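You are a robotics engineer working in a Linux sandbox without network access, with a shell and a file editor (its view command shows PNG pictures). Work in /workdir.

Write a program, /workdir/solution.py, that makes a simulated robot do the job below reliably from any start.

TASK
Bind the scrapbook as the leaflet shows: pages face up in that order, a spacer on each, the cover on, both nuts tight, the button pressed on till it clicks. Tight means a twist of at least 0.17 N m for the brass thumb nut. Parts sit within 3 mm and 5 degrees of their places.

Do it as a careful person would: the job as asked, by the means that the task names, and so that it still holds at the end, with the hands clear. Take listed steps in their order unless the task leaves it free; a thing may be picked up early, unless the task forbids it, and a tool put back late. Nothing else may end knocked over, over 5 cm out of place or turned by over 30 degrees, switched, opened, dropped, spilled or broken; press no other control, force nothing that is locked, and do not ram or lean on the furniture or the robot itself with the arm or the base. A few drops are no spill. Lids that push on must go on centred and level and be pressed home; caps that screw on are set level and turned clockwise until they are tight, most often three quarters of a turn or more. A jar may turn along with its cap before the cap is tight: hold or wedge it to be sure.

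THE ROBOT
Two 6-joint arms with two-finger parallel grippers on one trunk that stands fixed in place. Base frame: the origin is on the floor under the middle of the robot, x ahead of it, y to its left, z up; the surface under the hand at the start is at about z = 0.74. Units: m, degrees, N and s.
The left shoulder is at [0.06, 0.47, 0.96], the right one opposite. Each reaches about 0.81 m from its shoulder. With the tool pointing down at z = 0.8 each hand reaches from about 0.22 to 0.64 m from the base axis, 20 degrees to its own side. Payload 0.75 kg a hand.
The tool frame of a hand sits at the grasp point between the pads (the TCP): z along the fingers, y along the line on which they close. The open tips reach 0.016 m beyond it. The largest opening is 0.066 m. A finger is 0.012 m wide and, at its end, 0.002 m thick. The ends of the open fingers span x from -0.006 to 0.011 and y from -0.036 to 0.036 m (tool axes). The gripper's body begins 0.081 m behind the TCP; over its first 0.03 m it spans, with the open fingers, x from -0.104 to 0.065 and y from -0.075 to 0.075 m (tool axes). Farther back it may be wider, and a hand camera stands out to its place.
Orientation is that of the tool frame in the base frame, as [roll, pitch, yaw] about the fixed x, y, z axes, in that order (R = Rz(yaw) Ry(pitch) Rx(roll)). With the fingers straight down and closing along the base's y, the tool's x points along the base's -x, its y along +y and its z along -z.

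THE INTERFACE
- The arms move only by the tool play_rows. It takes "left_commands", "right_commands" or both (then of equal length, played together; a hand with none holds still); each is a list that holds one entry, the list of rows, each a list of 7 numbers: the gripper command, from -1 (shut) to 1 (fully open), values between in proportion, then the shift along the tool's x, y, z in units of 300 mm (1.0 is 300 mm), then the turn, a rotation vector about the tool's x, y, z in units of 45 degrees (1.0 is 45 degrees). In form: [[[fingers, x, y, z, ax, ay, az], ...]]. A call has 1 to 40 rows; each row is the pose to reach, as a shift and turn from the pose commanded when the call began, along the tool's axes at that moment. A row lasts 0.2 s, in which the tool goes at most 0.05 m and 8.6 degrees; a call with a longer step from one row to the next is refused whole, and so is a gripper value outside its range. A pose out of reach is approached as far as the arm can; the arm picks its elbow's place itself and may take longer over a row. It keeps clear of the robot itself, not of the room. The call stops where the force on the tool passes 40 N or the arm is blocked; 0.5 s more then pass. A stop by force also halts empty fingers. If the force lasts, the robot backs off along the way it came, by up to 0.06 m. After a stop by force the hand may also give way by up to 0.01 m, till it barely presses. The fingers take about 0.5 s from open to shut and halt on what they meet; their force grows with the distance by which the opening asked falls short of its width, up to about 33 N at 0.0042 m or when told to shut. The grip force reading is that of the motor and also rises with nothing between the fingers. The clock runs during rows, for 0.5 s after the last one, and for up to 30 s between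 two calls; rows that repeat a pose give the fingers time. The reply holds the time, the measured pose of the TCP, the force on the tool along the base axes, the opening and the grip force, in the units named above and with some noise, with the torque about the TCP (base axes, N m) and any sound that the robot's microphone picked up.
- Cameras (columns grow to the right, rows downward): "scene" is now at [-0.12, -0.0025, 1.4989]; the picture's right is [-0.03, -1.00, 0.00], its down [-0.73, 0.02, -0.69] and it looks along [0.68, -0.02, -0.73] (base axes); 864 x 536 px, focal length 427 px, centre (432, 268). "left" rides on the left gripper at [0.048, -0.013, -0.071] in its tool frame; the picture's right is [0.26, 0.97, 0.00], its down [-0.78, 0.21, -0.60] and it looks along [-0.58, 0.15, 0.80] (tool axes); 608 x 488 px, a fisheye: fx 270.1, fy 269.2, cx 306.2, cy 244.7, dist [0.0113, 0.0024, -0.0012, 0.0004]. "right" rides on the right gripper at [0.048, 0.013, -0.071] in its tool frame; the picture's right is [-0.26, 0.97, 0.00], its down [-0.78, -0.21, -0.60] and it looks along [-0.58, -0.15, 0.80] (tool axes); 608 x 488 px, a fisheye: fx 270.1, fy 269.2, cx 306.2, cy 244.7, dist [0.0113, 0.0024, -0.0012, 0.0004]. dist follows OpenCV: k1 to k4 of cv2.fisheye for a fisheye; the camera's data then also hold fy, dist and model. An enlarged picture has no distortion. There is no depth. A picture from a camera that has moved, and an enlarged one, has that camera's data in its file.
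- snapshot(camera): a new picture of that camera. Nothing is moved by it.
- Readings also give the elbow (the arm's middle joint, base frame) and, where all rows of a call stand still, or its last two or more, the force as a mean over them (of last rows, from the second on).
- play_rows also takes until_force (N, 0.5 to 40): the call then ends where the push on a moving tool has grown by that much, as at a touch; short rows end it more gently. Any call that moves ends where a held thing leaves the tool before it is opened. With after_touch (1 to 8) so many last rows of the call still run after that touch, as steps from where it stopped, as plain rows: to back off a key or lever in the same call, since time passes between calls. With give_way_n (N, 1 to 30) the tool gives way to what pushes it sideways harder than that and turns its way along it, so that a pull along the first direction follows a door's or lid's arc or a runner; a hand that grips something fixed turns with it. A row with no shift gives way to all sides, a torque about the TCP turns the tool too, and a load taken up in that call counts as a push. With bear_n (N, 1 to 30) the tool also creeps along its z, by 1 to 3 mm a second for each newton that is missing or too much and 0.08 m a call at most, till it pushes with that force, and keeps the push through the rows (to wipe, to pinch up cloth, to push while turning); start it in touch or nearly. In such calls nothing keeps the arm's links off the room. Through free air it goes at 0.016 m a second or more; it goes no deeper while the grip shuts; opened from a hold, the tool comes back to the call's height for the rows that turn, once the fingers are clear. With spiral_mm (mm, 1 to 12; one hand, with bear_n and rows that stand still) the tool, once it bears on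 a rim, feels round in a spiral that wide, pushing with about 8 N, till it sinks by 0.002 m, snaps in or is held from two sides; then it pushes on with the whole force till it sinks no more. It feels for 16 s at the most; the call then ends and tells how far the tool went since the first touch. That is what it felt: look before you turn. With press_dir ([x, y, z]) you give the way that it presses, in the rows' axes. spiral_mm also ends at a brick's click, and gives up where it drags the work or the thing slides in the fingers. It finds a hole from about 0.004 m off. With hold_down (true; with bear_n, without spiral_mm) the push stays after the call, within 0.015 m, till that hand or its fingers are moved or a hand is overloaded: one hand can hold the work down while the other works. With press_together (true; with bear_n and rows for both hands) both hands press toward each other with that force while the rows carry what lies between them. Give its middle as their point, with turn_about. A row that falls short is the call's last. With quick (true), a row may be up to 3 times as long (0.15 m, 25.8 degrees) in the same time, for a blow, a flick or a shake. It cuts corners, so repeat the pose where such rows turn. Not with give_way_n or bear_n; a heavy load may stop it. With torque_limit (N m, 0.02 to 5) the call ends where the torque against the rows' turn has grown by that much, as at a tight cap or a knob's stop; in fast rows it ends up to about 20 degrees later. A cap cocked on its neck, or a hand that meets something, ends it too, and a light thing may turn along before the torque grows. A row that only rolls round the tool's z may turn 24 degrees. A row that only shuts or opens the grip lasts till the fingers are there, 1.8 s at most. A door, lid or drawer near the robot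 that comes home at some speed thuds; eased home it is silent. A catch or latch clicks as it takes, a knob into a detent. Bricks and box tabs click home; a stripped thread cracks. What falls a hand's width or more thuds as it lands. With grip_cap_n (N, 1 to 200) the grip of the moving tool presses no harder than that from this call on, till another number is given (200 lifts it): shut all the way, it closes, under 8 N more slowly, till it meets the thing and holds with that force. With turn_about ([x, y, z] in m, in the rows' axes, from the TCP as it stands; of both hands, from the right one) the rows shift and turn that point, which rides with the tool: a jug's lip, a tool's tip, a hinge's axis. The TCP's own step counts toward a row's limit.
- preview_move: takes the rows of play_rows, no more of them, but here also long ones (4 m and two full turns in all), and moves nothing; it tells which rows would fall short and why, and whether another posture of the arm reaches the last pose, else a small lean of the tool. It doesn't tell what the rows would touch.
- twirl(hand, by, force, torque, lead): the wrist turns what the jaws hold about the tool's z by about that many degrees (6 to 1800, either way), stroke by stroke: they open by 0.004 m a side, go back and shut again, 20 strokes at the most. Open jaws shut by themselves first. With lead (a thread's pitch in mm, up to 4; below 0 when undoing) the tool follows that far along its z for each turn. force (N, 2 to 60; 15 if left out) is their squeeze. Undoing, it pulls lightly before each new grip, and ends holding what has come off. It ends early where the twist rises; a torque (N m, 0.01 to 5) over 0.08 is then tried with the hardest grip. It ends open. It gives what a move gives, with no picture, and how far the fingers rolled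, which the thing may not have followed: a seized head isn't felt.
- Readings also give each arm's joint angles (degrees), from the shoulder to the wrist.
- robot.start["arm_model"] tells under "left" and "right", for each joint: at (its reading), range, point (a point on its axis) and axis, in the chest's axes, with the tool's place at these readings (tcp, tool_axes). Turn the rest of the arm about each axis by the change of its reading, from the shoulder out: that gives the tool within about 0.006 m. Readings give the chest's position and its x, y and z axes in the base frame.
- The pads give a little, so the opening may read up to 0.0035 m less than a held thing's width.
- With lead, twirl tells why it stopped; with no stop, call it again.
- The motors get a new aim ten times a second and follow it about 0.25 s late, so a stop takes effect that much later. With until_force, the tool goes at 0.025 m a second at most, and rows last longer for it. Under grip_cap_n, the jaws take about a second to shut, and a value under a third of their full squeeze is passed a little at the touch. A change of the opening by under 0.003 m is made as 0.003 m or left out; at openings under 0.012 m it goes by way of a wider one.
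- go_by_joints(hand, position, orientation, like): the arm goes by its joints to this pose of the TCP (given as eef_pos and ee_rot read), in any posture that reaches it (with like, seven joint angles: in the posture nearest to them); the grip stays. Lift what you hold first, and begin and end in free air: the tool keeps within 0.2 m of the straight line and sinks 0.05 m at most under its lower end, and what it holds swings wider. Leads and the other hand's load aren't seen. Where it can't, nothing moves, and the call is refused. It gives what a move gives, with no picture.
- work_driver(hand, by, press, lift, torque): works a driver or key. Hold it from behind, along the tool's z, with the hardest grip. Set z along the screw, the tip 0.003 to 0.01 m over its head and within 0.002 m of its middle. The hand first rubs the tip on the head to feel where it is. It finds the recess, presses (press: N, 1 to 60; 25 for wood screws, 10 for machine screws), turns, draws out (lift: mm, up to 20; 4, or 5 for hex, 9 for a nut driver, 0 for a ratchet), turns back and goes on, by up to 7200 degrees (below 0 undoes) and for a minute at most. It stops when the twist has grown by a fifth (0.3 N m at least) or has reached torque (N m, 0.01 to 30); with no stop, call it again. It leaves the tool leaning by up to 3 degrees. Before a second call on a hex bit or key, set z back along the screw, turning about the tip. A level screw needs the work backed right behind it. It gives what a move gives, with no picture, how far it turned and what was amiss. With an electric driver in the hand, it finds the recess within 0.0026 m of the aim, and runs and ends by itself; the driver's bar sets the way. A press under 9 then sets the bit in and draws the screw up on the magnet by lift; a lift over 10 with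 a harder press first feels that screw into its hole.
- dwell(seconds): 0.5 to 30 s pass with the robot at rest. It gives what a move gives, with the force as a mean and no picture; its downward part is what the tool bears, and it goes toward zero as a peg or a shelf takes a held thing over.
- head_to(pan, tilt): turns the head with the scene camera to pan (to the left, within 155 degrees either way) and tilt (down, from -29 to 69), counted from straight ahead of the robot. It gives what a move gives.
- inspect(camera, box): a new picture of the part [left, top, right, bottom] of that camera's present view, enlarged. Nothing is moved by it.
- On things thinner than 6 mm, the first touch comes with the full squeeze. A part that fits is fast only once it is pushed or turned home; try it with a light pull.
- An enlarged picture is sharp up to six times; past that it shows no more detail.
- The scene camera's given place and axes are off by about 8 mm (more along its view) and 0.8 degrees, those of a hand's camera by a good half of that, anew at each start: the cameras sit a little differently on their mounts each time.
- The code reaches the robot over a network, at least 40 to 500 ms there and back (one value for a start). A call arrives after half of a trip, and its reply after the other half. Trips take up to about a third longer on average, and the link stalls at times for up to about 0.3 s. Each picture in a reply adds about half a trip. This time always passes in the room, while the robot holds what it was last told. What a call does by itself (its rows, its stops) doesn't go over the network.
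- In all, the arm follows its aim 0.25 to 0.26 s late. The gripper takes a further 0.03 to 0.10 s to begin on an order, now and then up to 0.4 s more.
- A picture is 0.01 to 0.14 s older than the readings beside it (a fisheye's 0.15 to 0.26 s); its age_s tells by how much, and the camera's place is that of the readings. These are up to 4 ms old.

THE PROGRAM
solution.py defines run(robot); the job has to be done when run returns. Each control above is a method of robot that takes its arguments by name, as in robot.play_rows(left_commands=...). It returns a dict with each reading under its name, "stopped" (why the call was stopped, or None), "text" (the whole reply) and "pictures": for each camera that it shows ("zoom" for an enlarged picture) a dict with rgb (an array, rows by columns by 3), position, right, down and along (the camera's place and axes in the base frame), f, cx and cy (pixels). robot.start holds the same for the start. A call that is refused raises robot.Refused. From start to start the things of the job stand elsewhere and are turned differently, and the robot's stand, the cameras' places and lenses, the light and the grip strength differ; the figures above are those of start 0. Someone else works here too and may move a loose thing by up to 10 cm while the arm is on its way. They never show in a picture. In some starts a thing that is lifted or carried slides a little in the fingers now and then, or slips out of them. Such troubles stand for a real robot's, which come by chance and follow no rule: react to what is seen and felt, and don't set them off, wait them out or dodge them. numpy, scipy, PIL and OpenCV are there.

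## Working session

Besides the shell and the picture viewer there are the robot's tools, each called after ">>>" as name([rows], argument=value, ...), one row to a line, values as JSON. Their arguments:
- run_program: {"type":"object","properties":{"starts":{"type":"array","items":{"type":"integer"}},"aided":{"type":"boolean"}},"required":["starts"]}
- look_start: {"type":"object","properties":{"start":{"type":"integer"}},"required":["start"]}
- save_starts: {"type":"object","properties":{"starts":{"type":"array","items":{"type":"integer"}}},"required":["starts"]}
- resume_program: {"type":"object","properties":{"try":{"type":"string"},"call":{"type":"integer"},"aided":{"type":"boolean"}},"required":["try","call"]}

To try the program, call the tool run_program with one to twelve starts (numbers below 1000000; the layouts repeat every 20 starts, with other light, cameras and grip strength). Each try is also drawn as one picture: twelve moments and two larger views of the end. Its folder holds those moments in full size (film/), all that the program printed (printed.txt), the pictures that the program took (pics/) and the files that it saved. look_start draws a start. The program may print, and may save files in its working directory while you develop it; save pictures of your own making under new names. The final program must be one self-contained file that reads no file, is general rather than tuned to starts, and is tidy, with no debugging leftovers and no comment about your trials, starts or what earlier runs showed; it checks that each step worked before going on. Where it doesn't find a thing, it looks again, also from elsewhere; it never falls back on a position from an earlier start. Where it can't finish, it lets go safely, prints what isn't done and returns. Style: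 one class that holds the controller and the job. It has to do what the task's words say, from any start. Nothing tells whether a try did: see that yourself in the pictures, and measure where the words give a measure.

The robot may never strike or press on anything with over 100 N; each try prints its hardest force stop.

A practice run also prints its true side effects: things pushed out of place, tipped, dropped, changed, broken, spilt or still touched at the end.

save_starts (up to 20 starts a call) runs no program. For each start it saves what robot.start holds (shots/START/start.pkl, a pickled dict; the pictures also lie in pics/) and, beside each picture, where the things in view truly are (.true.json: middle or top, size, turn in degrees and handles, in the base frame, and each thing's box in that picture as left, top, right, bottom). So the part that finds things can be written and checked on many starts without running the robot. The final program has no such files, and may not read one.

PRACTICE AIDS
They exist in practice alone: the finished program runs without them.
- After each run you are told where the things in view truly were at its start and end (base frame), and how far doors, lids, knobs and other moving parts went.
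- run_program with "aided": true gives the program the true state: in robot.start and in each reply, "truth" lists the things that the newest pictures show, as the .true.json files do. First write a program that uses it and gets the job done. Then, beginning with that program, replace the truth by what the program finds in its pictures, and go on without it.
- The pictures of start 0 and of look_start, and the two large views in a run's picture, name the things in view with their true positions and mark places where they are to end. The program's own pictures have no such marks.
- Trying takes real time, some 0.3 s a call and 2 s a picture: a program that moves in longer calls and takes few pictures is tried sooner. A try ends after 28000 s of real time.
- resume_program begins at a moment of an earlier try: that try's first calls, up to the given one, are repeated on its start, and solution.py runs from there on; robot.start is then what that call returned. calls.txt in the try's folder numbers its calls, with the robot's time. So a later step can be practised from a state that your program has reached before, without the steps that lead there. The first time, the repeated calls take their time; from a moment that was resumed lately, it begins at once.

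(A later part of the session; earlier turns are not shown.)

```bash
cd /workdir; cat src/30_control.py
```

```text
# ---------------------------------------------------------------- the controller and the job

# Openings: the widest, one that is clear of a nut, and one under which the hand is empty.
OPEN, LOOSE, EMPTY = 0.066, 0.034, 0.004
TRAVEL = 0.905
# What is seen beyond this x is a picture on the leaflet.
LEAFLET = 0.70
PARK = (0.30, 0.47, 1.05)
# Where the hands look at the board from to calibrate: x, y (to the hand's own side), z, yaw and lean.
LOOKOUTS = [(0.38, 0.27, 0.97, 0, 0), (0.42, 0.34, 0.89, 0, 0), (0.46, 0.28, 0.88, 0, 25), (0.43, 0.22, 0.88, 80, 0),
            (0.40, 0.22, 0.88, -10, -10), (0.43, 0.22, 0.88, -100, 0), (0.42, 0.12, 0.89, 0, 0),
            (0.42, 0.06, 0.89, -35, 22), (0.33, 0.05, 0.89, 20, 0)]
# Where the left hand looks at the book from: x and y in the book's frame, and lean.
BOOK_LOOKOUTS = [(0.0, -0.015, 12), (-0.03, 0.0, 12), (-0.06, -0.02, 20), (-0.06, 0.0, 12), (-0.09, -0.01, 0)]
# Half a stroke of the wrist on a nut, the twist aimed at and the least that counts as tight.
ROLL, FIRM, TIGHT = 165 * DEG, 0.30, 0.22
# How far the fingers reach down a nut's side, and by how much the joints' friction holds a lowered tool above its aim.
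BITE, SLACK = 0.008, 0.0035
# Jaws that slip on the knurl get their full hold once in so many steps.
FACET = 9
SEARCH = np.array([(0, 0), (0, 0), (0, 1.5), (0, -1.5), (1.5, 0), (-1.5, 0)]) * MM


class Scrapbook:
    def __init__(self, robot):
        self.robot = robot
        self.arms = {hand: new_arm(robot.start, hand) for hand in HANDS}
        self.left, self.right = self.arms['left'], self.arms['right']
        self.heard = ''
        self.note(robot.start)
        for arm in self.arms.values():
            arm.aim = arm.read
        self.scene = self.board = self.book = self.home = None
        self.parts, self.risers, self.order, self.faults = {}, [], (), []
        self.stack = self.face = 0.001
        self.wanted = dict.fromkeys(SHEETS, 1) | {'spacer': len(PAGES), 'nut': 2, 'button': 1}

    def trace(self, *details):
        pass

    # ------------------------------------------------------------ moving

    def note(self, reply):
        self.reply = reply
        self.heard += str(reply.get('heard', ''))
        for hand, arm in self.arms.items():
            arm.read = read_pose(reply, hand)
            arm.q = solve(arm, arm.read, np.radians(reply[hand + '_joint angles'])[JOINTS])
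            arm.gap = reply[hand + '_finger_gap']
            arm.force = np.array(reply.get(hand + '_mean force', reply[hand + '_wrist_force']))

    def play(self, *paths, hold=3, **options):
        """Plays (arm, legs) paths together; a leg is an aim and the longest step to it. False if it was stopped."""
        tracks = []
        for arm, legs in paths:
            track = [arm.aim]
            for aim, pace in legs:
                change = twist_of(inverse(track[-1]) @ aim)
                swing = (20 if np.abs(change[:5]).max() < 1e-9 else 8) * DEG
                count = int(np.ceil(max(np.linalg.norm(change[:3]) / pace, np.linalg.norm(change[3:]) / swing) - 1e-6))
                track += [between(track[-1], aim, (k + 1) / count) for k in range(count)]
            tracks.append(track[1:] or track)
        length = max(map(len, tracks)) + hold
        tracks = [track + track[-1:] * (length - len(track)) for track in tracks]
        for first in range(0, length, 40):
            rows = {arm.hand + '_commands': [[[2 * arm.opening / OPEN - 1, *map(float, twist_of(inverse(arm.aim) @ aim) / ROW)]
                                              for aim in track[first:first + 40]]]
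                    for (arm, _), track in zip(paths, tracks)}
            self.note(self.robot.play_rows(**rows, **options))
            for (arm, _), track in zip(paths, tracks):
                arm.aim = track[first:first + 40][-1]
            behind = np.array([twist_of(inverse(arm.read) @ arm.aim) for arm, _ in paths])
            if self.reply['stopped'] or (np.linalg.norm(behind.reshape(-1, 2, 3), axis=2) > (0.08, 15 * DEG)).any():
                self.trace('behind', self.reply['text'][-250:].replace('\n', ' '))
                for arm, _ in paths:
                    arm.aim = arm.read
                return False
        return True

    @staticmethod
    def aim_at(arm, q):
        """The command with which the arm, coming from above, rests at about these readings."""
        return chain(arm, q + arm.lag)[0]

    def aim_for(self, arm, goal):
        return self.aim_at(arm, posture_for(arm, goal))

    @staticmethod
    def tool(arm):
        return true_tool(arm, arm.q)

    @staticmethod
    def slipped(arm):
        return arm.load is not None and arm.gap < EMPTY

    def way_to(self, arm, goal):
        """Legs that rise clear of everything on the board, cross over and come down to the goal."""
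        q = posture_for(arm, goal)
        aim = self.aim_at(arm, q)
        start = shifted(arm.aim, z=max(0, TRAVEL - self.tool(arm)[2, 3]))
        end = shifted(aim, z=max(0, TRAVEL - goal[2, 3]))
        legs = [(start, 0.02), (end, 0.04), (aim, 0.03)]
        if abs(q[5] - arm.q[5]) > 90 * DEG:
            legs.insert(1, (pose((start + end)[:3, 3] / 2, chain(arm, (q + arm.q) / 2)[0][:3, :3]), 0.04))
        return legs

    def travel(self, arm, goal, hold=3):
        if not any(self.play((arm, self.way_to(arm, goal)), hold=hold) for _ in range(3)):
            raise Unfinished(f'the {arm.hand} hand is held up on its way')

    def park(self, *arms):
        paths = [(arm, self.way_to(arm, hand_down(np.multiply(PARK, (1, arm.side, 1))))) for arm in arms
                 if np.linalg.norm(arm.read[:3, 3] - np.multiply(PARK, (1, arm.side, 1))) > 0.06]
        if paths:
            self.play(*paths)

    def miss(self, arm, goal, point):
        """By how much the point (tool frame) and the tool's axes are off the goal, in the base frame."""
        tool = self.tool(arm)
        return carry(goal, point) - carry(tool, point), twist_of(pose(turn=goal[:3, :3] @ tool[:3, :3].T))[3:]

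    def settle(self, arm, goal, point=(0, 0, 0), within=0.0008, rounds=7):
        """Brings the tool to a goal in free air. The joints stick, so it comes in the same way anew after each correction."""
        aim = self.aim_for(arm, goal)
        outward = np.r_[goal[:2, 3] - arm.base[:2, 3], 0]
        outward /= np.linalg.norm(outward)
        start = 0.004 * outward + 0.007 * arm.side * np.cross((0, 0, 1), outward) + (0, 0, 0.035)
        for attempt in range(rounds):
            self.play((arm, [(shifted(aim, *start), 0.03), (shifted(aim, z=0.015), 0.012), (aim, 0.006)]), hold=2)
            shift, turn = self.miss(arm, goal, point)
            square = np.linalg.norm(turn) < (0.6 + 0.1 * attempt) * DEG
            if self.slipped(arm) or square and np.linalg.norm(shift[:2]) < within and abs(shift[2]) < 0.003:
                break
            pivot = carry(aim, point)
            turn = np.zeros(3) if square else turn
            aim = pose(pivot + shift * (1 if attempt < 2 else 0.6), turn) @ pose(-pivot) @ aim
        arm.lag = solve(arm, arm.aim, arm.q) - arm.q
        return np.linalg.norm(shift[:2])

    def lower(self, arm, goal, point=(0, 0, 0), stride=0.015, play=0.0):
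        """Goes down to a goal right under the tool, steering sideways. Gives the height that it could not go."""
        stalled = 0
        for _ in range(14):
            shift = self.miss(arm, goal, point)[0]
            if shift[2] > -0.0005 or stalled > 0.008 or self.slipped(arm):
                break
            down = max(shift[2] * (0.8 if shift[2] < -0.004 else 1), -stride)
            steer = np.clip(0.5 * (shift[:2] - np.clip(shift[:2], -play, play)), -0.0015, 0.0015)
            if not self.play((arm, [(shifted(arm.aim, *steer, down), 0.004)]), hold=1):
                break
            stalled = max(0, stalled - down - (self.miss(arm, goal, point)[0][2] - shift[2]))
        return -self.miss(arm, goal, point)[0][2]

    def set_grip(self, arm, opening, **options):
        arm.opening = min(opening, OPEN)
        self.play((arm, []), hold=3, **options)

    # ------------------------------------------------------------ looking

    def hand_view(self, arm):
        picture = self.robot.snapshot(camera=arm.hand)['pictures'][arm.hand]
        view = new_view(picture, true_camera(arm, arm.q))
        hide_fingers(view, self.tool(arm), arm.gap)
        return view

    def scene_view(self):
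        """The work area, pieced together from enlarged pictures of the head's camera."""
        corners = project(self.scene, np.array([(x, y, BOARD_TOP) for x in (0.21, 0.68) for y in (-0.62, 0.68)]))
        height, width = self.scene.clear.shape
        tile = np.array([width // 3, height // 3])
        low, high = np.maximum(corners.min(axis=0), 0), np.minimum(corners.max(axis=0), (width, height))
        counts = np.ceil((high - low) / tile - 0.1).astype(int).clip(1, 3)
        low = np.clip((low + high - counts * tile) // 2, 0, (width, height) - counts * tile).astype(int)
        tiles = [[self.robot.inspect(camera='scene', box=[*map(int, corner), *map(int, corner + tile)])['pictures']['zoom']
                  for corner in (low + tile * (column, row) for column in range(counts[0]))] for row in range(counts[1])]
        rgb = np.vstack([np.hstack([picture['rgb'] for picture in row]) for row in tiles])
        return new_view(tiles[0][0], self.scene.frame, rgb)

    def aim_head(self):
        self.note(self.robot.head_to(pan=0, tilt=48))
        picture = self.robot.snapshot(camera='scene')['pictures']['scene']
        self.scene = new_view(picture, camera_pose(picture))

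    def survey(self):
        """Finds the board and the parts. The first time, the level board also sets the head's camera right."""
        self.park(self.left, self.right)
        view = self.scene_view()
        board = find_board(view)
        if board is None:
            raise Unfinished('the project board is not to be seen')
        if self.board is None:
            eye = view.frame[:3, 3]
            righting = pose(eye, flat((0, 0, 0), yaw_of(board))[:3, :3] @ board[:3, :3].T) @ pose(-eye)
            righting = shifted(righting, z=BOARD_TOP - (righting @ board)[2, 3])
            view.frame = self.scene.frame = righting @ view.frame
            board = righting @ board
        self.board = flat((*moved_to_height(view, board[:3, 3], BOARD_TOP)[:2], BOARD_TOP), yaw_of(board))
        self.book = self.board @ FRAME if self.book is None else self.book
        self.parts = self.parts_in(view)
        self.trace('survey', view)
        return view

    def on_posts(self, kind, at):
        """Whether the part sits on the posts."""
        holes = carry(inverse(self.book) @ at, HOLES[kind])[:2]
        off = np.hypot(holes[0] - SPINE, abs(holes[1]) - HOLE_OFFSET * (kind == 'nut'))
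        return off < 0.008 and abs(at[2, 2]) > np.cos(4 * DEG)

    def parts_in(self, view):
        """The loose parts in a view. While some are missing, it is searched again as if the light had another cast."""
        surfaces = [(self.board, BOARD), (self.book @ pose((0, 0, self.face)), SHEET),
                    (self.book @ pose((SPINE, 0, self.stack)), SPACER[1::-1])]
        parts = {kind: [] for kind in self.wanted}
        for cast in CASTS:
            if any(len(parts[kind]) < count for kind, count in self.wanted.items()):
                for kind, poses in find_parts(balanced(view, self.board, cast), surfaces).items():
                    loose = [levelled(upright(at) if kind == 'spacer' else at) for at in poses
                             if at[0, 3] < LEAFLET and not self.on_posts(kind, at)]
                    parts[kind] = max(parts[kind], loose[:self.wanted[kind]], key=len)
        return parts

    def seek(self, kind):
        """Looks for a part that is not listed: with the head's camera anew, then with the hands' all along the board."""
        self.survey()
        for arm, y in [(arm, y) for arm in self.arms.values() for y in (0.42, 0.26, 0.10)]:
            if self.parts[kind]:
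                break
            self.come_over(arm, hand_down((0.42, y * arm.side, 0.88)))
            self.play((arm, []))
            view = self.hand_view(arm)
            self.parts[kind] = self.parts_in(view)[kind]
            self.trace('survey', view)
        if not self.parts[kind]:
            raise Unfinished(f'the {NAMES[kind]} is not to be seen')

    def read_leaflet(self, view):
        """The order of the pages, from an enlarged picture of the leaflet that stands behind the board."""
        gain, size = wood_gain(view, self.board), np.array(self.scene.clear.shape[::-1])
        for y, z in ((0, 0.13), (0, 0.18), (-0.18, 0.13), (0.18, 0.13), (-0.36, 0.13), (0.36, 0.13)):
            middle = project(self.scene, carry(self.board, [(0.33, y, z)]))[0]
            corner = np.clip(middle - size / 6, 0, size - size // 3).astype(int)
            picture = self.robot.inspect(camera='scene', box=[*map(int, corner), *map(int, corner + size // 3)])['pictures']['zoom']
            leaflet = new_view(picture, self.scene.frame)
            hide(leaflet, corners_of((self.board, (*BOARD[:2], 0.05))))
            orders = [order_in(leaflet.rgb * leaflet.clear[..., None] * gain * cast, picture['f']) for cast in CASTS]
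            self.trace('leaflet', [order and ''.join(page[0] for page in order) for order in orders])
            if any(orders):
                return max(filter(None, orders), key=orders.count)
        raise Unfinished('the leaflet is not to be read')

    def calibrate_arms(self):
        """Learns where each tool and its camera truly are, from pictures of the things that the survey found."""
        marks = [('board', self.board)] + [(kind, flat(at[:3, 3] * (1, 1, 0) + (0, 0, height), yaw_of(at)))
                                           for kind, height in RESTING.items() for at in self.parts[kind]
                                           if tilt_of(at) < 3 * DEG and abs(at[2, 3] - height) < 0.004]
        for arm in self.arms.values():
            for x, y, z, yaw, lean in LOOKOUTS:
                self.travel(arm, hand_down((x, y * arm.side, z), yaw * arm.side * DEG, lean * DEG))
                arm.sightings += sightings_in(self.hand_view(arm), arm, marks)
                if arm.sightings:
                    arm.residue = calibrate(arm, marks)
            self.park(arm)
```

```bash
cd /workdir; ls runs | tail -30; cat dev/g2.py; cat dev/hooks.py; cat dev/seq.py
```

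```text
035_start72
035_start73
035_start74
035_start78
035_start80
036_start81
036_start84
036_start85
036_start86
036_start87
036_start88
036_start89
036_start91
036_start95
036_start96
036_start97
036_start99
037_start89
038_start100
038_start101
038_start102
038_start103
038_start104
038_start106
038_start107
038_start108
038_start111
038_start112
038_start113
038_start119
import hashlib
def nuts_truth(j): return sorted([x for x in j.robot.truth if 'nut' in x['name'] and x['centre'][2]>.8],key=lambda x:x['centre'][0])
class Dropper(Wrap):
    drop=None
    def play_rows(s,**kw):
        if s.drop and 'left_commands' in kw:
            s.drop[0]-=1
            if s.drop[0]<0:
                w=s.drop[1];s.drop=None;rows=kw['left_commands'][0];row=int(RNG.integers(0,max(1,min(len(rows)-2,30))))
                while len(rows)<row+8: rows.append(list(rows[-1]))
                for r in rows[row:row+4]: r[0]=2*min(w+.008,OPEN)/OPEN-1
                log('DROP',s.n+1,'row',row,'of',len(rows))
        return Wrap.__getattr__(s,'play_rows')(**kw)
class Test(Dev):
    def slip_over(j,tips,depth):
        k=j.left.load.kind;done=j.__dict__.setdefault('dropped',[]);key=(k,j.wanted[k])
        if key not in done:
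            done.append(key)
            if RNG.random()<ODDS.get(k,ODDS['sheet']): j.robot.drop=[int(RNG.choice([0,0,1,1,1,2,3,4,6])),WIDTHS[k]];log('will drop',k)
        ok=Dev.slip_over(j,tips,depth);j.robot.drop=None;return ok
    def probe(j,i,seat,plan):
        arm,pad=j.left,pose((PAD/2,0,0));j.straddle(seat,.75*PAD)
        def tw(turn):
            j.play((arm,[(arm.aim@turn,1)]),hold=1);return -np.dot(j.reply['left_moment'],arm.read[:3,2])
        fr=np.mean([tw(pose(turn=(0,0,3*DEG))) for _ in range(3)]);j.set_grip(arm,0);out=''
        for _ in range(plan):
            t=tw(pad@pose(turn=(0,0,4*DEG))@inverse(pad));N=nuts_truth(j);out+=' %.0f/%s'%((t-fr)*1e3,'%.0f'%N[i]['yaw'] if len(N)==2 else '?')
        log('PROBE',i,out,'sag %.1f'%(j.sag(seat)*1e3));j.let_go(arm,LOOSE)
    def press_button(j):
        Dev.press_button(j)
        seats=[j.book@pose((SPINE,y,j.stack+NUT[1])) for y in(-HOLE_OFFSET,HOLE_OFFSET)]
        for i in RNG.permutation(2): j.probe(i,seats[i],10)
    def survey(j):
        if j.robot.t>2300: raise Unfinished('time')
        return Dev.survey(j)
    def clear_up(j): pass
def run(robot):
    global RNG,ODDS
    h=int(hashlib.md5(robot.start['pictures']['scene']['rgb'].tobytes()).hexdigest(),16);RNG=np.random.default_rng(h%10**9)
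    board=[x for x in robot.start['truth'] if 'board' in x['name']][0]['centre']
    ODDS=dict(sheet=.45,spacer=.12,nut=.35,button=.35)
    j=Test(Dropper(robot));j.bind();j.mark('end');log(j.faults)


import pickle,base64,zlib,traceback,time
np.set_printoptions(precision=1,suppress=True,linewidth=200)
import json
OUT=open('out.txt','w');TRU=open('truth.txt','w')
def log(*a): print(*a,file=OUT,flush=True)
class Wrap:
    def __init__(s,r): s.r=r;s.start=r.start;s.Refused=r.Refused;s.n=0;s.truth=r.start.get('truth');s.t=0
    def __getattr__(s,k):
        f=getattr(s.r,k)
        def g(**kw):
            rep=f(**kw);s.n+=1;s.t=rep.get('t',s.t)
            if rep.get('truth'): s.truth=rep['truth'];print(json.dumps([s.n,s.t,s.truth]),file=TRU,flush=True)
            if rep.get('heard'): log('  HEARD',s.n,rep['heard'])
            if rep.get('stopped'): log('  STOP',s.n,k,rep['stopped'])
            return rep
        return g
def state_of(j): return {k:v for k,v in vars(j).items() if k not in('robot','reply')}
def save(j,name): pickle.dump((j.robot.n,state_of(j)),open(name+'.ckpt','wb'));log('checkpoint',name,j.robot.n,'t',j.robot.t)
def restore(j,text):
    n,st=pickle.loads(zlib.decompress(base64.b64decode(text)));vars(j).update(st);j.robot.n=n
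    if j.scene is not None: j.scene.clear=np.ones((536,864),np.uint8)
def show(j,arm,tag=''):
    t=j.tool(arm);log(tag,arm.hand[0],'tool',t[:3,3]*1e3,'aim-read',(arm.aim[:3,3]-arm.read[:3,3])*1e3,'tilt',t[:2,2]/DEG,'F',arm.force,'gap %.1f'%(arm.gap*1e3))
def resumed(robot,cls=None):
    cls=cls or Dev;j=cls.__new__(cls);j.robot=Wrap(robot);j.reply=robot.start;restore(j,STATE);return j
def drawn(view,items,scale=1):
    im=np.ascontiguousarray(view.rgb[...,::-1].astype(np.uint8));im[view.clear==0]=im[view.clear==0]*.75+np.array([40,0,0])
    for m,at in items:
        p,n=visible_edges(view,m,at)
        if len(p):
            for u in project(view,carry(at,p)): cv2.circle(im,tuple(np.rint(u*16).astype(int).tolist()),10,(255,255,0),-1,cv2.LINE_AA,4)
    return im
class Dev(Scrapbook):
    def attempt(j,*stages):
        try:
            for st in stages: st()
        except Exception as e: j.faults.append(str(e));log('EXC',j.robot.n,traceback.format_exc()[-700:] if type(e) is not Unfinished else e)
    def mark(j,name): save(j,name);log('wall',time.strftime('%H:%M:%S',time.gmtime()))
    def stack_up(j,k): Scrapbook.stack_up(j,k);j.mark('s%02d'%round(j.stack*1e3))
    def calibrate_arms(j):
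        j.mark('begin');Scrapbook.calibrate_arms(j)
        for a in j.arms.values(): log('calib',a.hand,'%.2f'%getattr(a,'residue',-1),len(a.sightings),a.errors[:6]/DEG,a.errors[6:9]*1e3,a.errors[12:15]*1e3)
        j.mark('cal')
    def gather(j): Scrapbook.gather(j);j.mark('gathered')
    def locate_book(j): Scrapbook.locate_book(j);j.mark('book')
    def screw_on(j): Scrapbook.screw_on(j);j.mark('nuts')
    def press_button(j): Scrapbook.press_button(j);j.mark('button')
    def trace(j,tag,*a):
        n=j.robot.n
        if tag=='survey':
            cv2.imwrite('d%03d_survey.jpg'%n,drawn(a[0],[(MODELS['board'],j.board)]+[(MODELS[k],at) for k,v in j.parts.items() for at in v]))
            log(n,'survey t %.0f'%j.robot.t,j.board[:2,3]*1e3,'%.1f'%(yaw_of(j.board)/DEG),''.join(k[:2]+str(len(v))+' ' for k,v in j.parts.items()))
        elif tag in('sight','held','posts','SLID'):
            view,kind,at,f=a;m=MODELS[kind] if isinstance(kind,str) else kind;name=kind if isinstance(kind,str) else ''
            cv2.imwrite('d%03d_%s%s.jpg'%(n,tag,name),drawn(view,[(m,f.at)]),[cv2.IMWRITE_JPEG_QUALITY,92])
            pickle.dump((dict(frame=view.frame,clear=view.clear,focal=view.focal,centre=view.centre,dist=view.dist),m,at),open('d%03d_%s%s.pkl'%(n,tag,name),'wb')) if KEEP else None
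            log(n,' ',tag,name,'sh %.2f n %d'%(f.share,f.count),'at',f.at[:3,3]*1e3,'d',(f.at[:3,3]-at[:3,3])*1e3,twist_of(pose(turn=f.at[:3,:3]@at[:3,:3].T))[3:]/DEG)
        elif isinstance(a[0],Record):
            arm=a[0];sh,tu=j.miss(arm,a[1],a[2] if len(a)>2 else (0,0,0))
            log(n,' ',tag,arm.hand[0],'miss',sh*1e3,tu/DEG,'' if tag not in('push','draw') else (arm.aim[:3,3]-arm.read[:3,3])*1e3,'F',arm.force.round(),'gap %.1f D %.0f'%(arm.gap*1e3,stretch(arm,j.tool(arm))*1e3))
        else: log(n,' ',tag,*a)
KEEP=False
"""log lines merged with the truth of some things: seq.py RUN lo hi name..."""
import sys,json,re,bisect
run,lo,hi=sys.argv[1],int(sys.argv[2]),int(sys.argv[3]);names=sys.argv[4:]
TR={n:(t,T) for n,t,T in map(json.loads,open(run+'/truth.txt'))};L={}
for l in open(run+'/out.txt'):
    m=re.match(r'\s*(?:STOP |HEARD |DROP )?(\d+)\s',l)
    if m and 'behind' not in l: L.setdefault(int(m[1]),[]).append(re.sub(r'(\.\d)\d+',r'\1',re.sub(r'\s+',' ',l)).replace('play_rows stopped in','').split('; the comm')[0][:110])
last=None
for n in range(lo,hi+1):
    s=''
    if n in TR: s=' '.join('%s%s y%d t%d'%(k[:3],[round(v*1e3) for v in x['centre']],x['yaw'],x['tilt']) for k in names for x in sorted(TR[n][1],key=lambda x:x['centre'][0]) if k in x['name'] and (k not in('nut','spacer') or x['centre'][2]>.78))
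    if n in L or (s and s!=last): print(n,s if s!=last else '','|',' / '.join(x.replace(str(n),'',1) for x in L.get(n,[])))
    last=s or last
```

```bash
cd /workdir; cat src/05_parts.py src/25_plan.py; sed -n 1,200p src/15_find.py
```

```text
# ---------------------------------------------------------------- the robot and the kit

TIP = 0.016
# Slices of a finger: height over the tip, back and front (tool x), thickness.
FINGER = [(0.0, -0.001, 0.009, 0.002), (0.040, -0.006, 0.018, 0.018), (0.050, -0.007, 0.021, 0.042),
          (0.080, -0.012, 0.026, 0.048)]
# Edges are sought in brightness and two colour differences; weaker ones than FAINT count little.
CONTRAST = np.array([[0.35, 0.9, 0.0], [0.45, -0.9, 0.7], [0.2, 0.0, -0.7]], np.float32)
FAINT = 4.0

# Heights are counted from the project board, whose top is set to BOARD_TOP.
BOARD_TOP = 0.751
BOARD = (0.30, 0.86, 0.011)
TABLE_TOP = BOARD_TOP - BOARD[2]
SHEET = (0.140, 0.100, 0.003)
SPACER = (0.100, 0.020, 0.008)
NUT = (0.024, 0.013)
KNURL = 0.009
BUTTON = (0.026, 0.010)
RISER = 0.007
# In a sheet's frame, x runs from the spine to the fore edge and the origin is in the middle of its face.
SPINE = -0.060
# Up to there, a page's paper is darker by that much.
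HINGE, HINGE_SHADE = -0.043, 0.66
HOLE_OFFSET = 0.030
POST_TOP = 0.071
RELIEF = 0.008
LABEL = (0.052, 0.032, 0.010, 0.016)
STUD = (0.010, -0.026, 0.007)

# Tints: hue, its tolerance, range of saturation, range of brightness.
TINTS = {'green': (120, 35, (0.35, 1), (30, 255)), 'red': (358, 9, (0.6, 1), (50, 255)),
         'blue': (225, 25, (0.45, 1), (30, 255)), 'yellow': (47, 8, (0.65, 1), (70, 255)),
         'pink': (341, 17, (0.3, 0.75), (70, 255)), 'cover': (0, 180, (0, 0.6), (0, 70)),
         'board': (36, 14, (0.25, 0.7), (70, 255)), 'spacer': (28, 12, (0.35, 0.95), (20, 255)),
         'nut': (39, 9, (0.66, 1), (70, 255)), 'button': (16, 9, (0.72, 1), (90, 255))}
WOOD = np.array([183.0, 154.0, 112.0])
CASTS = [(1, 1, 1), (0.96, 1, 1.09), (1.04, 1, 0.92), (1, 0.94, 1), (1, 1.06, 1)]
PAPER = {'green': (75, 142, 61), 'red': (195, 68, 66), 'blue': (56, 83, 155), 'yellow': (213, 185, 66),
         'pink': (208, 133, 152), 'cover': (69, 63, 56)}
# On the leaflet: the colours of the pages, and where the steps that add a page are, as angles of sight.
INKS = {'green': (0.56, 0.93, 0.46), 'red': (0.95, 0.31, 0.29), 'blue': (0.43, 0.55, 0.94), 'yellow': (0.96, 0.76, 0.24)}
STEPS = np.array([(0, 0), (1, 0), (2, 0), (0, 1), (1, 1)]) * (0.117, 0.077)
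PAGES = ('green', 'red', 'blue', 'yellow', 'pink')
SHEETS = (*PAGES, 'cover')
ROUND = ('nut', 'button')
# The point of each kind of part that has to meet the posts or the stud.
HOLES = dict.fromkeys(SHEETS, (SPINE, 0, 0)) | {'spacer': (0, 0, 0), 'nut': (0, 0, -NUT[1]), 'button': (0, 0, -BUTTON[1])}
RESTING = dict.fromkeys(SHEETS, BOARD_TOP + RISER + SHEET[2]) | {'spacer': BOARD_TOP + SPACER[2] / 2}
NAMES = {name: name + ' page' for name in PAGES} | {name: name for name in ('cover', 'spacer', 'nut', 'button')}


# ---------------------------------------------------------------- grasps and free room

PAD, NUT_PAD = 0.004, 0.001
# What it costs to lay a part down and take it anew, beside the costs of grasps.
HOP = 5
WRIST = 0.20
EASY_REACH, FULL_REACH, ARM_LENGTH = 0.545, 0.585, 0.606
# Sheets are taken by their raised decoration: its middle, its width and the turn of its flats.
HANDLES = {'green': (0.012, 0, 0.054, 0), 'red': (0.012, 0.008, 0.042, 0), 'blue': (0.012, 0, 0.048, 0),
           'yellow': (0.012, -0.007, 0.034, 0), 'pink': (0.012, 0, 0.039, -22.5), 'cover': (0.010, 0.016, 0.052, 0)}
WIDTHS = {name: handle[2] for name, handle in HANDLES.items()} | {'spacer': SPACER[1], 'nut': NUT[0], 'button': BUTTON[0]}
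# The box round each kind of part: its size and the height of its middle in the part's frame.
BOXES = dict.fromkeys(SHEETS, ((*SHEET[:2], 0.010), -0.005)) | {
    'spacer': (SPACER, 0), 'nut': ((0.021, 0.021, NUT[1]), -NUT[1] / 2), 'button': ((0.023, 0.023, BUTTON[1]), -BUTTON[1] / 2)}
DECORATION = (pose((0.012, 0, 0)), (0.056, 0.064, 2 * RELIEF - 0.002))
# For each lean of the tool on a round part, the tilt at which it can be laid down: an upset one is turned by quarters.
LAYING = {0: 0, 35: 0, 55: 15, -45: -10, 145: 100, 90: 90, -90: -90, 115: 90, -115: -90, 180: 180, 160: 180, -160: -180}
UPSET = 40 * DEG
# The robot's own stand, the pegs on the board and the place of the frame that holds the back cover.
STAND = (pose((0.0, 0, 0.73)), (0.354, 1.4, 0.2))
PEGS = ((-0.085, 0.0), (-0.085, 0.06))
RISERS = (0.10, 0.09, 0.008)
# Where both hands reach the board best, and how far from a spot a part is no longer in the way.
PASSING, ROOM = (0.35, 0.0), 0.12
FRAME = flat((0.06, 0, SHEET[2]), -np.pi / 2)


def box_of(kind, at):
    size, middle = BOXES[kind]
    return at @ pose((0, 0, middle)), size


def corners_of(box):
    frame, size = box
    return carry(frame, np.array([(x, y, z) for z in (-0.5, 0.5) for x, y in oblong(1, 1)]) * size)


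def clearance(points, boxes):
    """The least distance from the points to the boxes; below zero where one lies inside."""
    least = 1.0
    for frame, size in boxes:
        beyond = np.abs((points - frame[:3, 3]) @ frame[:3, :3]) - np.array(size) / 2
        least = min(least, (np.linalg.norm(np.maximum(beyond, 0), axis=1) + np.minimum(beyond.max(axis=1), 0)).min())
    return least


def hand_points(opening):
    """Points on the fingers, the gripper's body and its camera, in the tool frame."""
    heights = np.array([0, 0.004, 0.008, 0.013, 0.02, 0.03, 0.04, 0.05, 0.065, 0.08])
    back, front, thick = (np.interp(heights, np.array(FINGER)[:, 0], column) for column in np.array(FINGER)[:, 1:].T)
    fingers = [np.c_[back + (front - back) * across, side * (opening / 2 + thick * out), TIP - heights]
               for across in (0, 0.5, 1) for out in (0, 0.5, 1) for side in (-1, 1)]
    body = grid(0.169, 0.15, -0.02, 6) - (0, 0, 0.081)
    camera = grid(0.0, 0.06, 0.064, 3) - (0, 0, 0.058)
    return np.vstack([*fingers, body, camera])


def shoulder(arm):
    return arm.base[:3, 3] + arm.errors[6:9]


def stretch(arm, tools):
    """The distance from the shoulder to the wrist, for one tool pose or an array of them."""
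    return np.linalg.norm(tools[..., :3, 3] - WRIST * tools[..., :3, 2] - shoulder(arm), axis=-1)


def strain(arm, tools):
    """A cost that grows as the arm nears its full reach or the wrist the end of its roll.

    It is infinite beyond those, and where the hand would be in line with the forearm.
    """
    heading = np.arctan2(tools[..., 1, 3] - arm.base[1, 3], tools[..., 0, 3] - arm.base[0, 3])
    roll = wrapped(np.arctan2(-tools[..., 0, 1], tools[..., 1, 1]) - heading)
    reach = stretch(arm, tools)
    out = np.minimum(reach / ARM_LENGTH, 1)
    forearm = np.stack([out * np.cos(heading), out * np.sin(heading), -np.sqrt(1 - out ** 2)], axis=-1)
    bent = (forearm * tools[..., :3, 2]).sum(axis=-1) < np.cos(22 * DEG)
    cost = 100 * np.maximum(0, reach - EASY_REACH) + 0.25 * roll ** 2
    return np.where(bent & (reach > 0.22) & (reach < FULL_REACH) & (np.abs(roll) < 140 * DEG), cost, np.inf)


def upright(at):
    """A spacer's frame with the upper face on top."""
    return at if at[2, 2] >= 0 else at @ pose(turn=(np.pi, 0, 0))


def levelled(at):
    """The pose without the slight tilts, from flat or from on edge, that are only errors of the fit."""
    roll, pitch, yaw = Rotation.from_matrix(at[:3, :3]).as_euler('xyz')
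    off = wrapped(roll, np.pi / 2)
    roll -= off * (abs(off) < (20 if abs(np.sin(roll)) > 0.7 else 5) * DEG)
    return pose(at[:3, 3], Rotation.from_euler('xyz', (roll, pitch * (abs(pitch) > 3 * DEG), yaw)).as_matrix())


def turned(seat):
    """The ways in which a round part may sit there."""
    return [seat @ flat((0, 0, 0), yaw * DEG) for yaw in range(0, 360, 15)]


def grasps(kind, final):
    """Tool poses in the part's frame, each with a cost. The final ones are those that suit setting it in the book."""
    if kind == 'nut' and final:
        return [(hand_down((0, 0, 0.003 - NUT[1] + TIP), yaw * DEG) @ pose((-NUT_PAD, 0, 0)), 0) for yaw in range(0, 360, 15)]
    if kind in ROUND:
        spots = [(0, 0, 0.002 - BOXES[kind][0][2], yaw, 0) for yaw in range(0, 360, 15)]
    elif kind == 'spacer':
        spots = [(x * MM, 0, 0.0015 - SPACER[2] / 2, yaw, abs(x) / 12) for x in range(-24, 25, 8) for yaw in (0, 180)]
    else:
        x, y, _, turn = HANDLES[kind]
        spots = [(x, y, 0.0015, yaw + turn, 0) for yaw in ((90,) if final else (90, 270))]
    leans = (0,) if kind == 'button' and final else (0, 12, 20, 27, 35)
    return [(hand_down((x, y, z + 0.005 * np.sin(lean * DEG)), yaw * DEG, lean * DEG) @ pose((-PAD, 0, -TIP)), cost + lean / 20)
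            for x, y, z, yaw, cost in spots for lean in leans]


def righting_grasps():
    """Tool poses on a round part that is upset, each with a cost."""
    return [(hand_down((0, 0, -KNURL / 2), yaw * DEG, lean * DEG) @ pose((-PAD, 0, (0.001 if abs(lean) > 130 else 0.004) - TIP)),
             abs(tilt) / 20) for lean, tilt in LAYING.items() for yaw in range(0, 360, 15) if tilt]


def rest_for(kind, grip):
    """The pose over level ground at which a part that is held with that grip is let go."""
    if kind not in ROUND:
        return pose((0, 0, SPACER[2] / 2 if kind == 'spacer' else SHEET[2]))
    lean = min(LAYING, key=lambda lean: abs(wrapped(lean * DEG - np.arctan2(-grip[2, 0], -grip[2, 2]))))
    return lying(kind, grip[:3, 1] * (1, 1, 0) / np.linalg.norm(grip[:2, 1]), LAYING[lean] * DEG)


def best_grasp(arm, kind, at, boxes, seats=()):
    """The cheapest way for the arm to take the part and, if there are seats, to set it in one. None costs infinitely."""
    best = Record(cost=np.inf, arm=arm, seats=seats)
    upset = kind in ROUND and tilt_of(at) > UPSET and not seats
    for opening in (WIDTHS[kind] + 0.014, WIDTHS[kind] + 0.008):
        points = hand_points(min(opening, OPEN))
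        for grasp, cost in righting_grasps() if upset else grasps(kind, len(seats) > 0):
            tool = at @ grasp
            cost += strain(arm, tool) + 60 * (WIDTHS[kind] + 0.014 - opening) + 10 * abs(tool[2, 1]) * upset
            cost += min((2 * strain(arm, seat @ grasp) for seat in seats), default=0)
            if cost < best.cost and tool[2, 2] < -0.5:
                room = clearance(carry(tool, points), boxes)
                cost += 1000 * max(0, 0.004 - room) if room > -0.002 else np.inf
                if cost < best.cost:
                    best = Record(cost=cost, grip=grasp, opening=opening, arm=arm, seats=seats)
    return best


def sheet_model():
    holes = [rim(0.0038, (SPINE, y, 0)) for y in (-HOLE_OFFSET, HOLE_OFFSET)]
    return np.vstack([prism(oblong(*SHEET[:2]), -SHEET[2], 0, 0.004), *holes])


def spacer_model():
    body = prism(oblong(*SPACER[:2]), -SPACER[2] / 2, SPACER[2] / 2, 0.003, foot=False)
    return np.vstack([body, placed(body, pose(turn=(np.pi, 0, 0))), SPACER_HOLES])


def round_model(radius, height, face, chamfer):
    """A round part with a flat face of that radius on top."""
    return np.vstack([rim(face, (0, 0, 0), 32), rim(radius, (0, 0, -height), 24, up=-1, outer=True),
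                      rod(radius, 0, 0, -height, -chamfer, 0.003)])


def board_model():
    """The board's outline, in which the short ends count as much as the long sides."""
    outline = prism(oblong(*BOARD[:2]), -BOARD[2], 0, 0.004)
    return outline[(np.abs(outline[:, 3]) > 0.5) | (np.arange(len(outline)) % 3 == 0)]


def posts_model(bare_from):
    """The posts above that height, in the back cover's frame."""
    return np.vstack([rod(0.003, SPINE, y, bare_from, POST_TOP - 0.003, 0.0015) for y in (-HOLE_OFFSET, HOLE_OFFSET)])


SPACER_HOLES = np.vstack([rim(0.00375, (x, 0, up * SPACER[2] / 2), up=up)
                          for x in (-HOLE_OFFSET, HOLE_OFFSET) for up in (-1, 1)])
COLLAR = np.vstack([rim(radius, (0, 0, -NUT[1]), up=-1) for radius in (0.0033, 0.0065)])
MODELS = dict.fromkeys(PAGES, sheet_model()) | {
    'cover': np.vstack([sheet_model(), prism(oblong(*LABEL), 0, RELIEF, 0.003)]), 'spacer': spacer_model(),
    'nut': np.vstack([round_model(0.0117, KNURL, 0.0111, 0.001), rim(0.0033, (0, 0, 0)), COLLAR]),
    'button': np.vstack([round_model(0.013, BUTTON[1], 0.0118, 0.0012), rim(0.013, (0, 0, -0.0012), 32, outer=True),
                         rim(0.0033, (0, 0, -BUTTON[1]), up=-1)]),
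    'stud': round_model(0.003, STUD[2], 0.002, 0.002), 'board': board_model()}


# ---------------------------------------------------------------- finding things in the scene picture

AREA = ((0.15, 0.78), (-0.66, 0.70))
PLAN_HEIGHT = 0.76


def spread_of(level, height, tilt, yaw):
    return np.array([level * MM, level * MM, height * MM, tilt * DEG, tilt * DEG, yaw * DEG])


def with_depth(spread, view, at, depth):
    """The spread as twists, with a doubt about the distance from that view's camera added."""
    sight = carry(inverse(at), view.frame[:3, 3])
    return np.c_[np.diag(spread), np.r_[sight / np.linalg.norm(sight) * depth * MM, 0, 0, 0]]


def plan_of(view, height):
    """The work area at that height as seen from above: a pixel to the millimetre, rows along x."""
    x, y = np.meshgrid(np.arange(*AREA[0], MM), np.arange(*AREA[1], MM), indexing='ij')
    pixels = project(view, np.c_[x.ravel(), y.ravel(), np.full(x.size, height)])
    return sample(view.rgb, pixels.reshape(*x.shape, 2))


def patches(mask, least, most, close=0, trim=0):
    """Outline, middle, yaw of the long side and elongation of each patch of a plan's mask with an area (mm2) in that range."""
    mask = cv2.morphologyEx(mask.astype(np.uint8), cv2.MORPH_CLOSE, disc(close))
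    outlines = cv2.findContours(mask, cv2.RETR_LIST, cv2.CHAIN_APPROX_SIMPLE)[0]
    mask[:] = 0
    for outline in outlines:
        if least / 2 - 8 < -cv2.contourArea(outline, oriented=True) + 1 < 2 * most:
            cv2.drawContours(mask, [outline], 0, 1, -1)
    mask = cv2.morphologyEx(mask, cv2.MORPH_OPEN, disc(trim))
    found = []
    for contour in cv2.findContours(mask, cv2.RETR_EXTERNAL, cv2.CHAIN_APPROX_NONE)[0]:
        (row, column), sides, angle = cv2.minAreaRect(contour[:, 0, ::-1].copy())
        if least <= cv2.contourArea(contour) + cv2.arcLength(contour, True) / 2 <= most:
            origin = np.array(AREA)[:, 0]
            found.append(Record(outline=origin + contour[:, 0, ::-1] * MM, middle=origin + np.array([row, column]) * MM,
                                yaw=(angle + 90 * (sides[1] > sides[0])) * DEG,
                                elongation=(max(sides) + 1) / (min(sides) + 1)))
    return found


def tinted_patches(plan, name, least, most, close, trim):
    """The patches of that tint under the several limits that other light may call for, each once."""
    hue, spread, saturation, brightness = TINTS[name]
    found = []
    for ease in (1.0, 0.82, 1.15, 0.65):
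        tint = hue, spread, (saturation[0] * ease, saturation[1]), (brightness[0], brightness[1] * ease ** 2)
        for patch in patches(tinted(plan, tint if name == 'cover' else (*tint[:3], brightness)), least, most, close, trim):
            if all(np.linalg.norm(patch.middle - other.middle) > 0.003 for other in found):
                found.append(patch)
    return found


def best_fit(view, model, guesses, spread, tries=40):
    fits = [fit(view, model, guess, spread, tries) for guess in guesses]
    return max(fits, key=lambda found: found.share, default=Record(share=0.0))


def distinct(fits, least, apart=0.015):
    """The poses of the fits with at least that share; of those at one place only the best."""
    kept = []
    for found in sorted(fits, key=lambda found: -found.share):
        if found.share > least and all(np.linalg.norm(found.at[:3, 3] - at[:3, 3]) > apart for at in kept):
            kept.append(found.at)
    return kept


def find_board(view):
    """The board, sought as an oblong with much wood inside its outline and little just outside."""
    cell, middle = 0.004, np.array([55, 120])
    plan = cv2.resize(plan_of(view, BOARD_TOP), None, fx=MM / cell, fy=MM / cell, interpolation=cv2.INTER_AREA)
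    hue, spread, saturation, brightness = TINTS['board']
    guesses = []
    for ease in (1.0, 1.3, 0.7):
        wood = tinted(plan, (hue, spread, (saturation[0] * ease, saturation[1]), brightness)).astype(np.float32)
        matches = []
        for yaw in np.arange(-12, 12.1, 1) * DEG:
            template = np.zeros(2 * middle + 1, np.float32)
            for margin, weight in ((0.05, -2), (0, 1)):
                corners = oblong(BOARD[0] + margin, BOARD[1] + margin) @ flat((0, 0, 0), yaw)[:2, :2].T / cell + middle
                cv2.fillConvexPoly(template, np.rint(16 * corners[:, ::-1]).astype(np.int32), weight, shift=4)
            score = cv2.matchTemplate(wood, template, cv2.TM_CCORR)
            place = (np.unravel_index(score.argmax(), score.shape) + middle + 0.4) * cell + np.array(AREA)[:, 0]
            matches.append((score.max(), flat((*place, BOARD_TOP), yaw)))
        guesses.append(max(matches, key=lambda match: match[0])[1])
    found = best_fit(view, MODELS['board'], guesses, spread_of(12, 12, 0.8, 1.2), 100)
    lifted = [found.at @ pose((0, y, z)) for y in (-0.004, 0, 0.004) for z in (-0.007, 0, 0.007)]
    found = best_fit(view, MODELS['board'], lifted, spread_of(4, 5, 0.5, 0.3))
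    return found.at if found.share > 0.6 else None


def colours_at(view, points):
    return sample(view.rgb, project(view, points)[:, None])[:, 0]


def grid(length, width, x=0.0, count=12):
    return np.array([(x + u * length, v * width, 0) for u in np.linspace(-0.5, 0.5, count)
                     for v in np.linspace(-0.5, 0.5, count)])


def wood_gain(view, board):
    """The gains that even out exposure and colour cast, going by the board's bare wood."""
    bare = carry(board, np.vstack([grid(0.02, 0.8, -0.005), grid(0.12, 0.16, -0.08)]))
    return WOOD / np.maximum(np.median(colours_at(view, bare[shown(view, bare) | (shown(view, bare).sum() < 10)]), axis=0), 1)


def balanced(view, board, cast):
    return Record(**vars(view) | {'rgb': np.minimum(view.rgb * wood_gain(view, board) * cast, 255).astype(np.float32)})


def shade(rgb):
    """A colour's hue and saturation, with a little of its brightness."""
    brightness = np.max(rgb, axis=-1, keepdims=True) + 1e-3
    return np.concatenate([rgb / brightness, 0.5 * np.log(brightness)], axis=-1)


def sheet_named(colour):
    """The sheet whose paper is nearest to that colour."""
    return min(SHEETS, key=lambda name: np.linalg.norm(shade(colour) - shade(PAPER[name])))


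def paper_of(view, at):
    return np.median(colours_at(view, carry(at, grid(0.105, 0.09, 0.012))), axis=0)


def has_colour(view, name, at):
    """Whether the sheet that lies there is the one of that name, and not another or the pale back cover."""
    colour = paper_of(view, at)
    return sheet_named(colour) == name and (name == 'cover' or colour.min() < 0.69 * colour.max() or colour[0] > 1.3 * colour[1])


def moved_to_height(view, points, height):
    """The points at that height on the lines of sight through the given ones."""
    eye = view.frame[:3, 3]
    return eye + (points - eye) * (height - eye[2]) / (points[..., 2:] - eye[2])


def framing(view, name, at):
    """The share of a sheet's outline along which the colour of its paper ends."""
    outline = prism(oblong(*SHEET[:2]), 0, 0, 0.004, foot=False)
    darker = np.where(outline[:, :1] < HINGE, HINGE_SHADE if name in PAGES else 1, 1)
    colours = [colours_at(view, carry(at, outline[:, :3] + margin * outline[:, 6:9])) / darker for margin in (-0.002, 0.0045)]
    inner, outer = np.linalg.norm(shade(np.array(colours)) - shade(np.median(colours[0], axis=0)), axis=2)
    return np.mean(np.clip((outer - inner) / 0.1, 0, 1) * np.clip(1.5 - inner / 0.2, 0, 1))


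def poses_covering(view, patch):
    """Poses, raised and tilted in several ways, in which a sheet would be seen to have the patch's outline."""
    corners, outline = np.c_[oblong(*SHEET[:2]), np.zeros(4)], patch.outline[::len(patch.outline) // 50]
    middle = moved_to_height(view, np.r_[patch.middle, PLAN_HEIGHT], BOARD_TOP + POST_TOP / 2)
    spread, results = spread_of(15, 15, 6, 20), []

    def misses(state, start):
        seen = moved_to_height(view, carry(start @ step(spread * state), corners), PLAN_HEIGHT)[:, :2]
        sides = np.roll(seen, -1, axis=0) - seen
        normals = sides[:, ::-1] * (1, -1) / np.linalg.norm(sides, axis=1)[:, None]
        return np.r_[np.arctan(((outline[:, None] - seen) * normals).sum(axis=2).max(axis=1) / 0.004), state]
    for yaw in (patch.yaw, patch.yaw + np.pi / 2):
```

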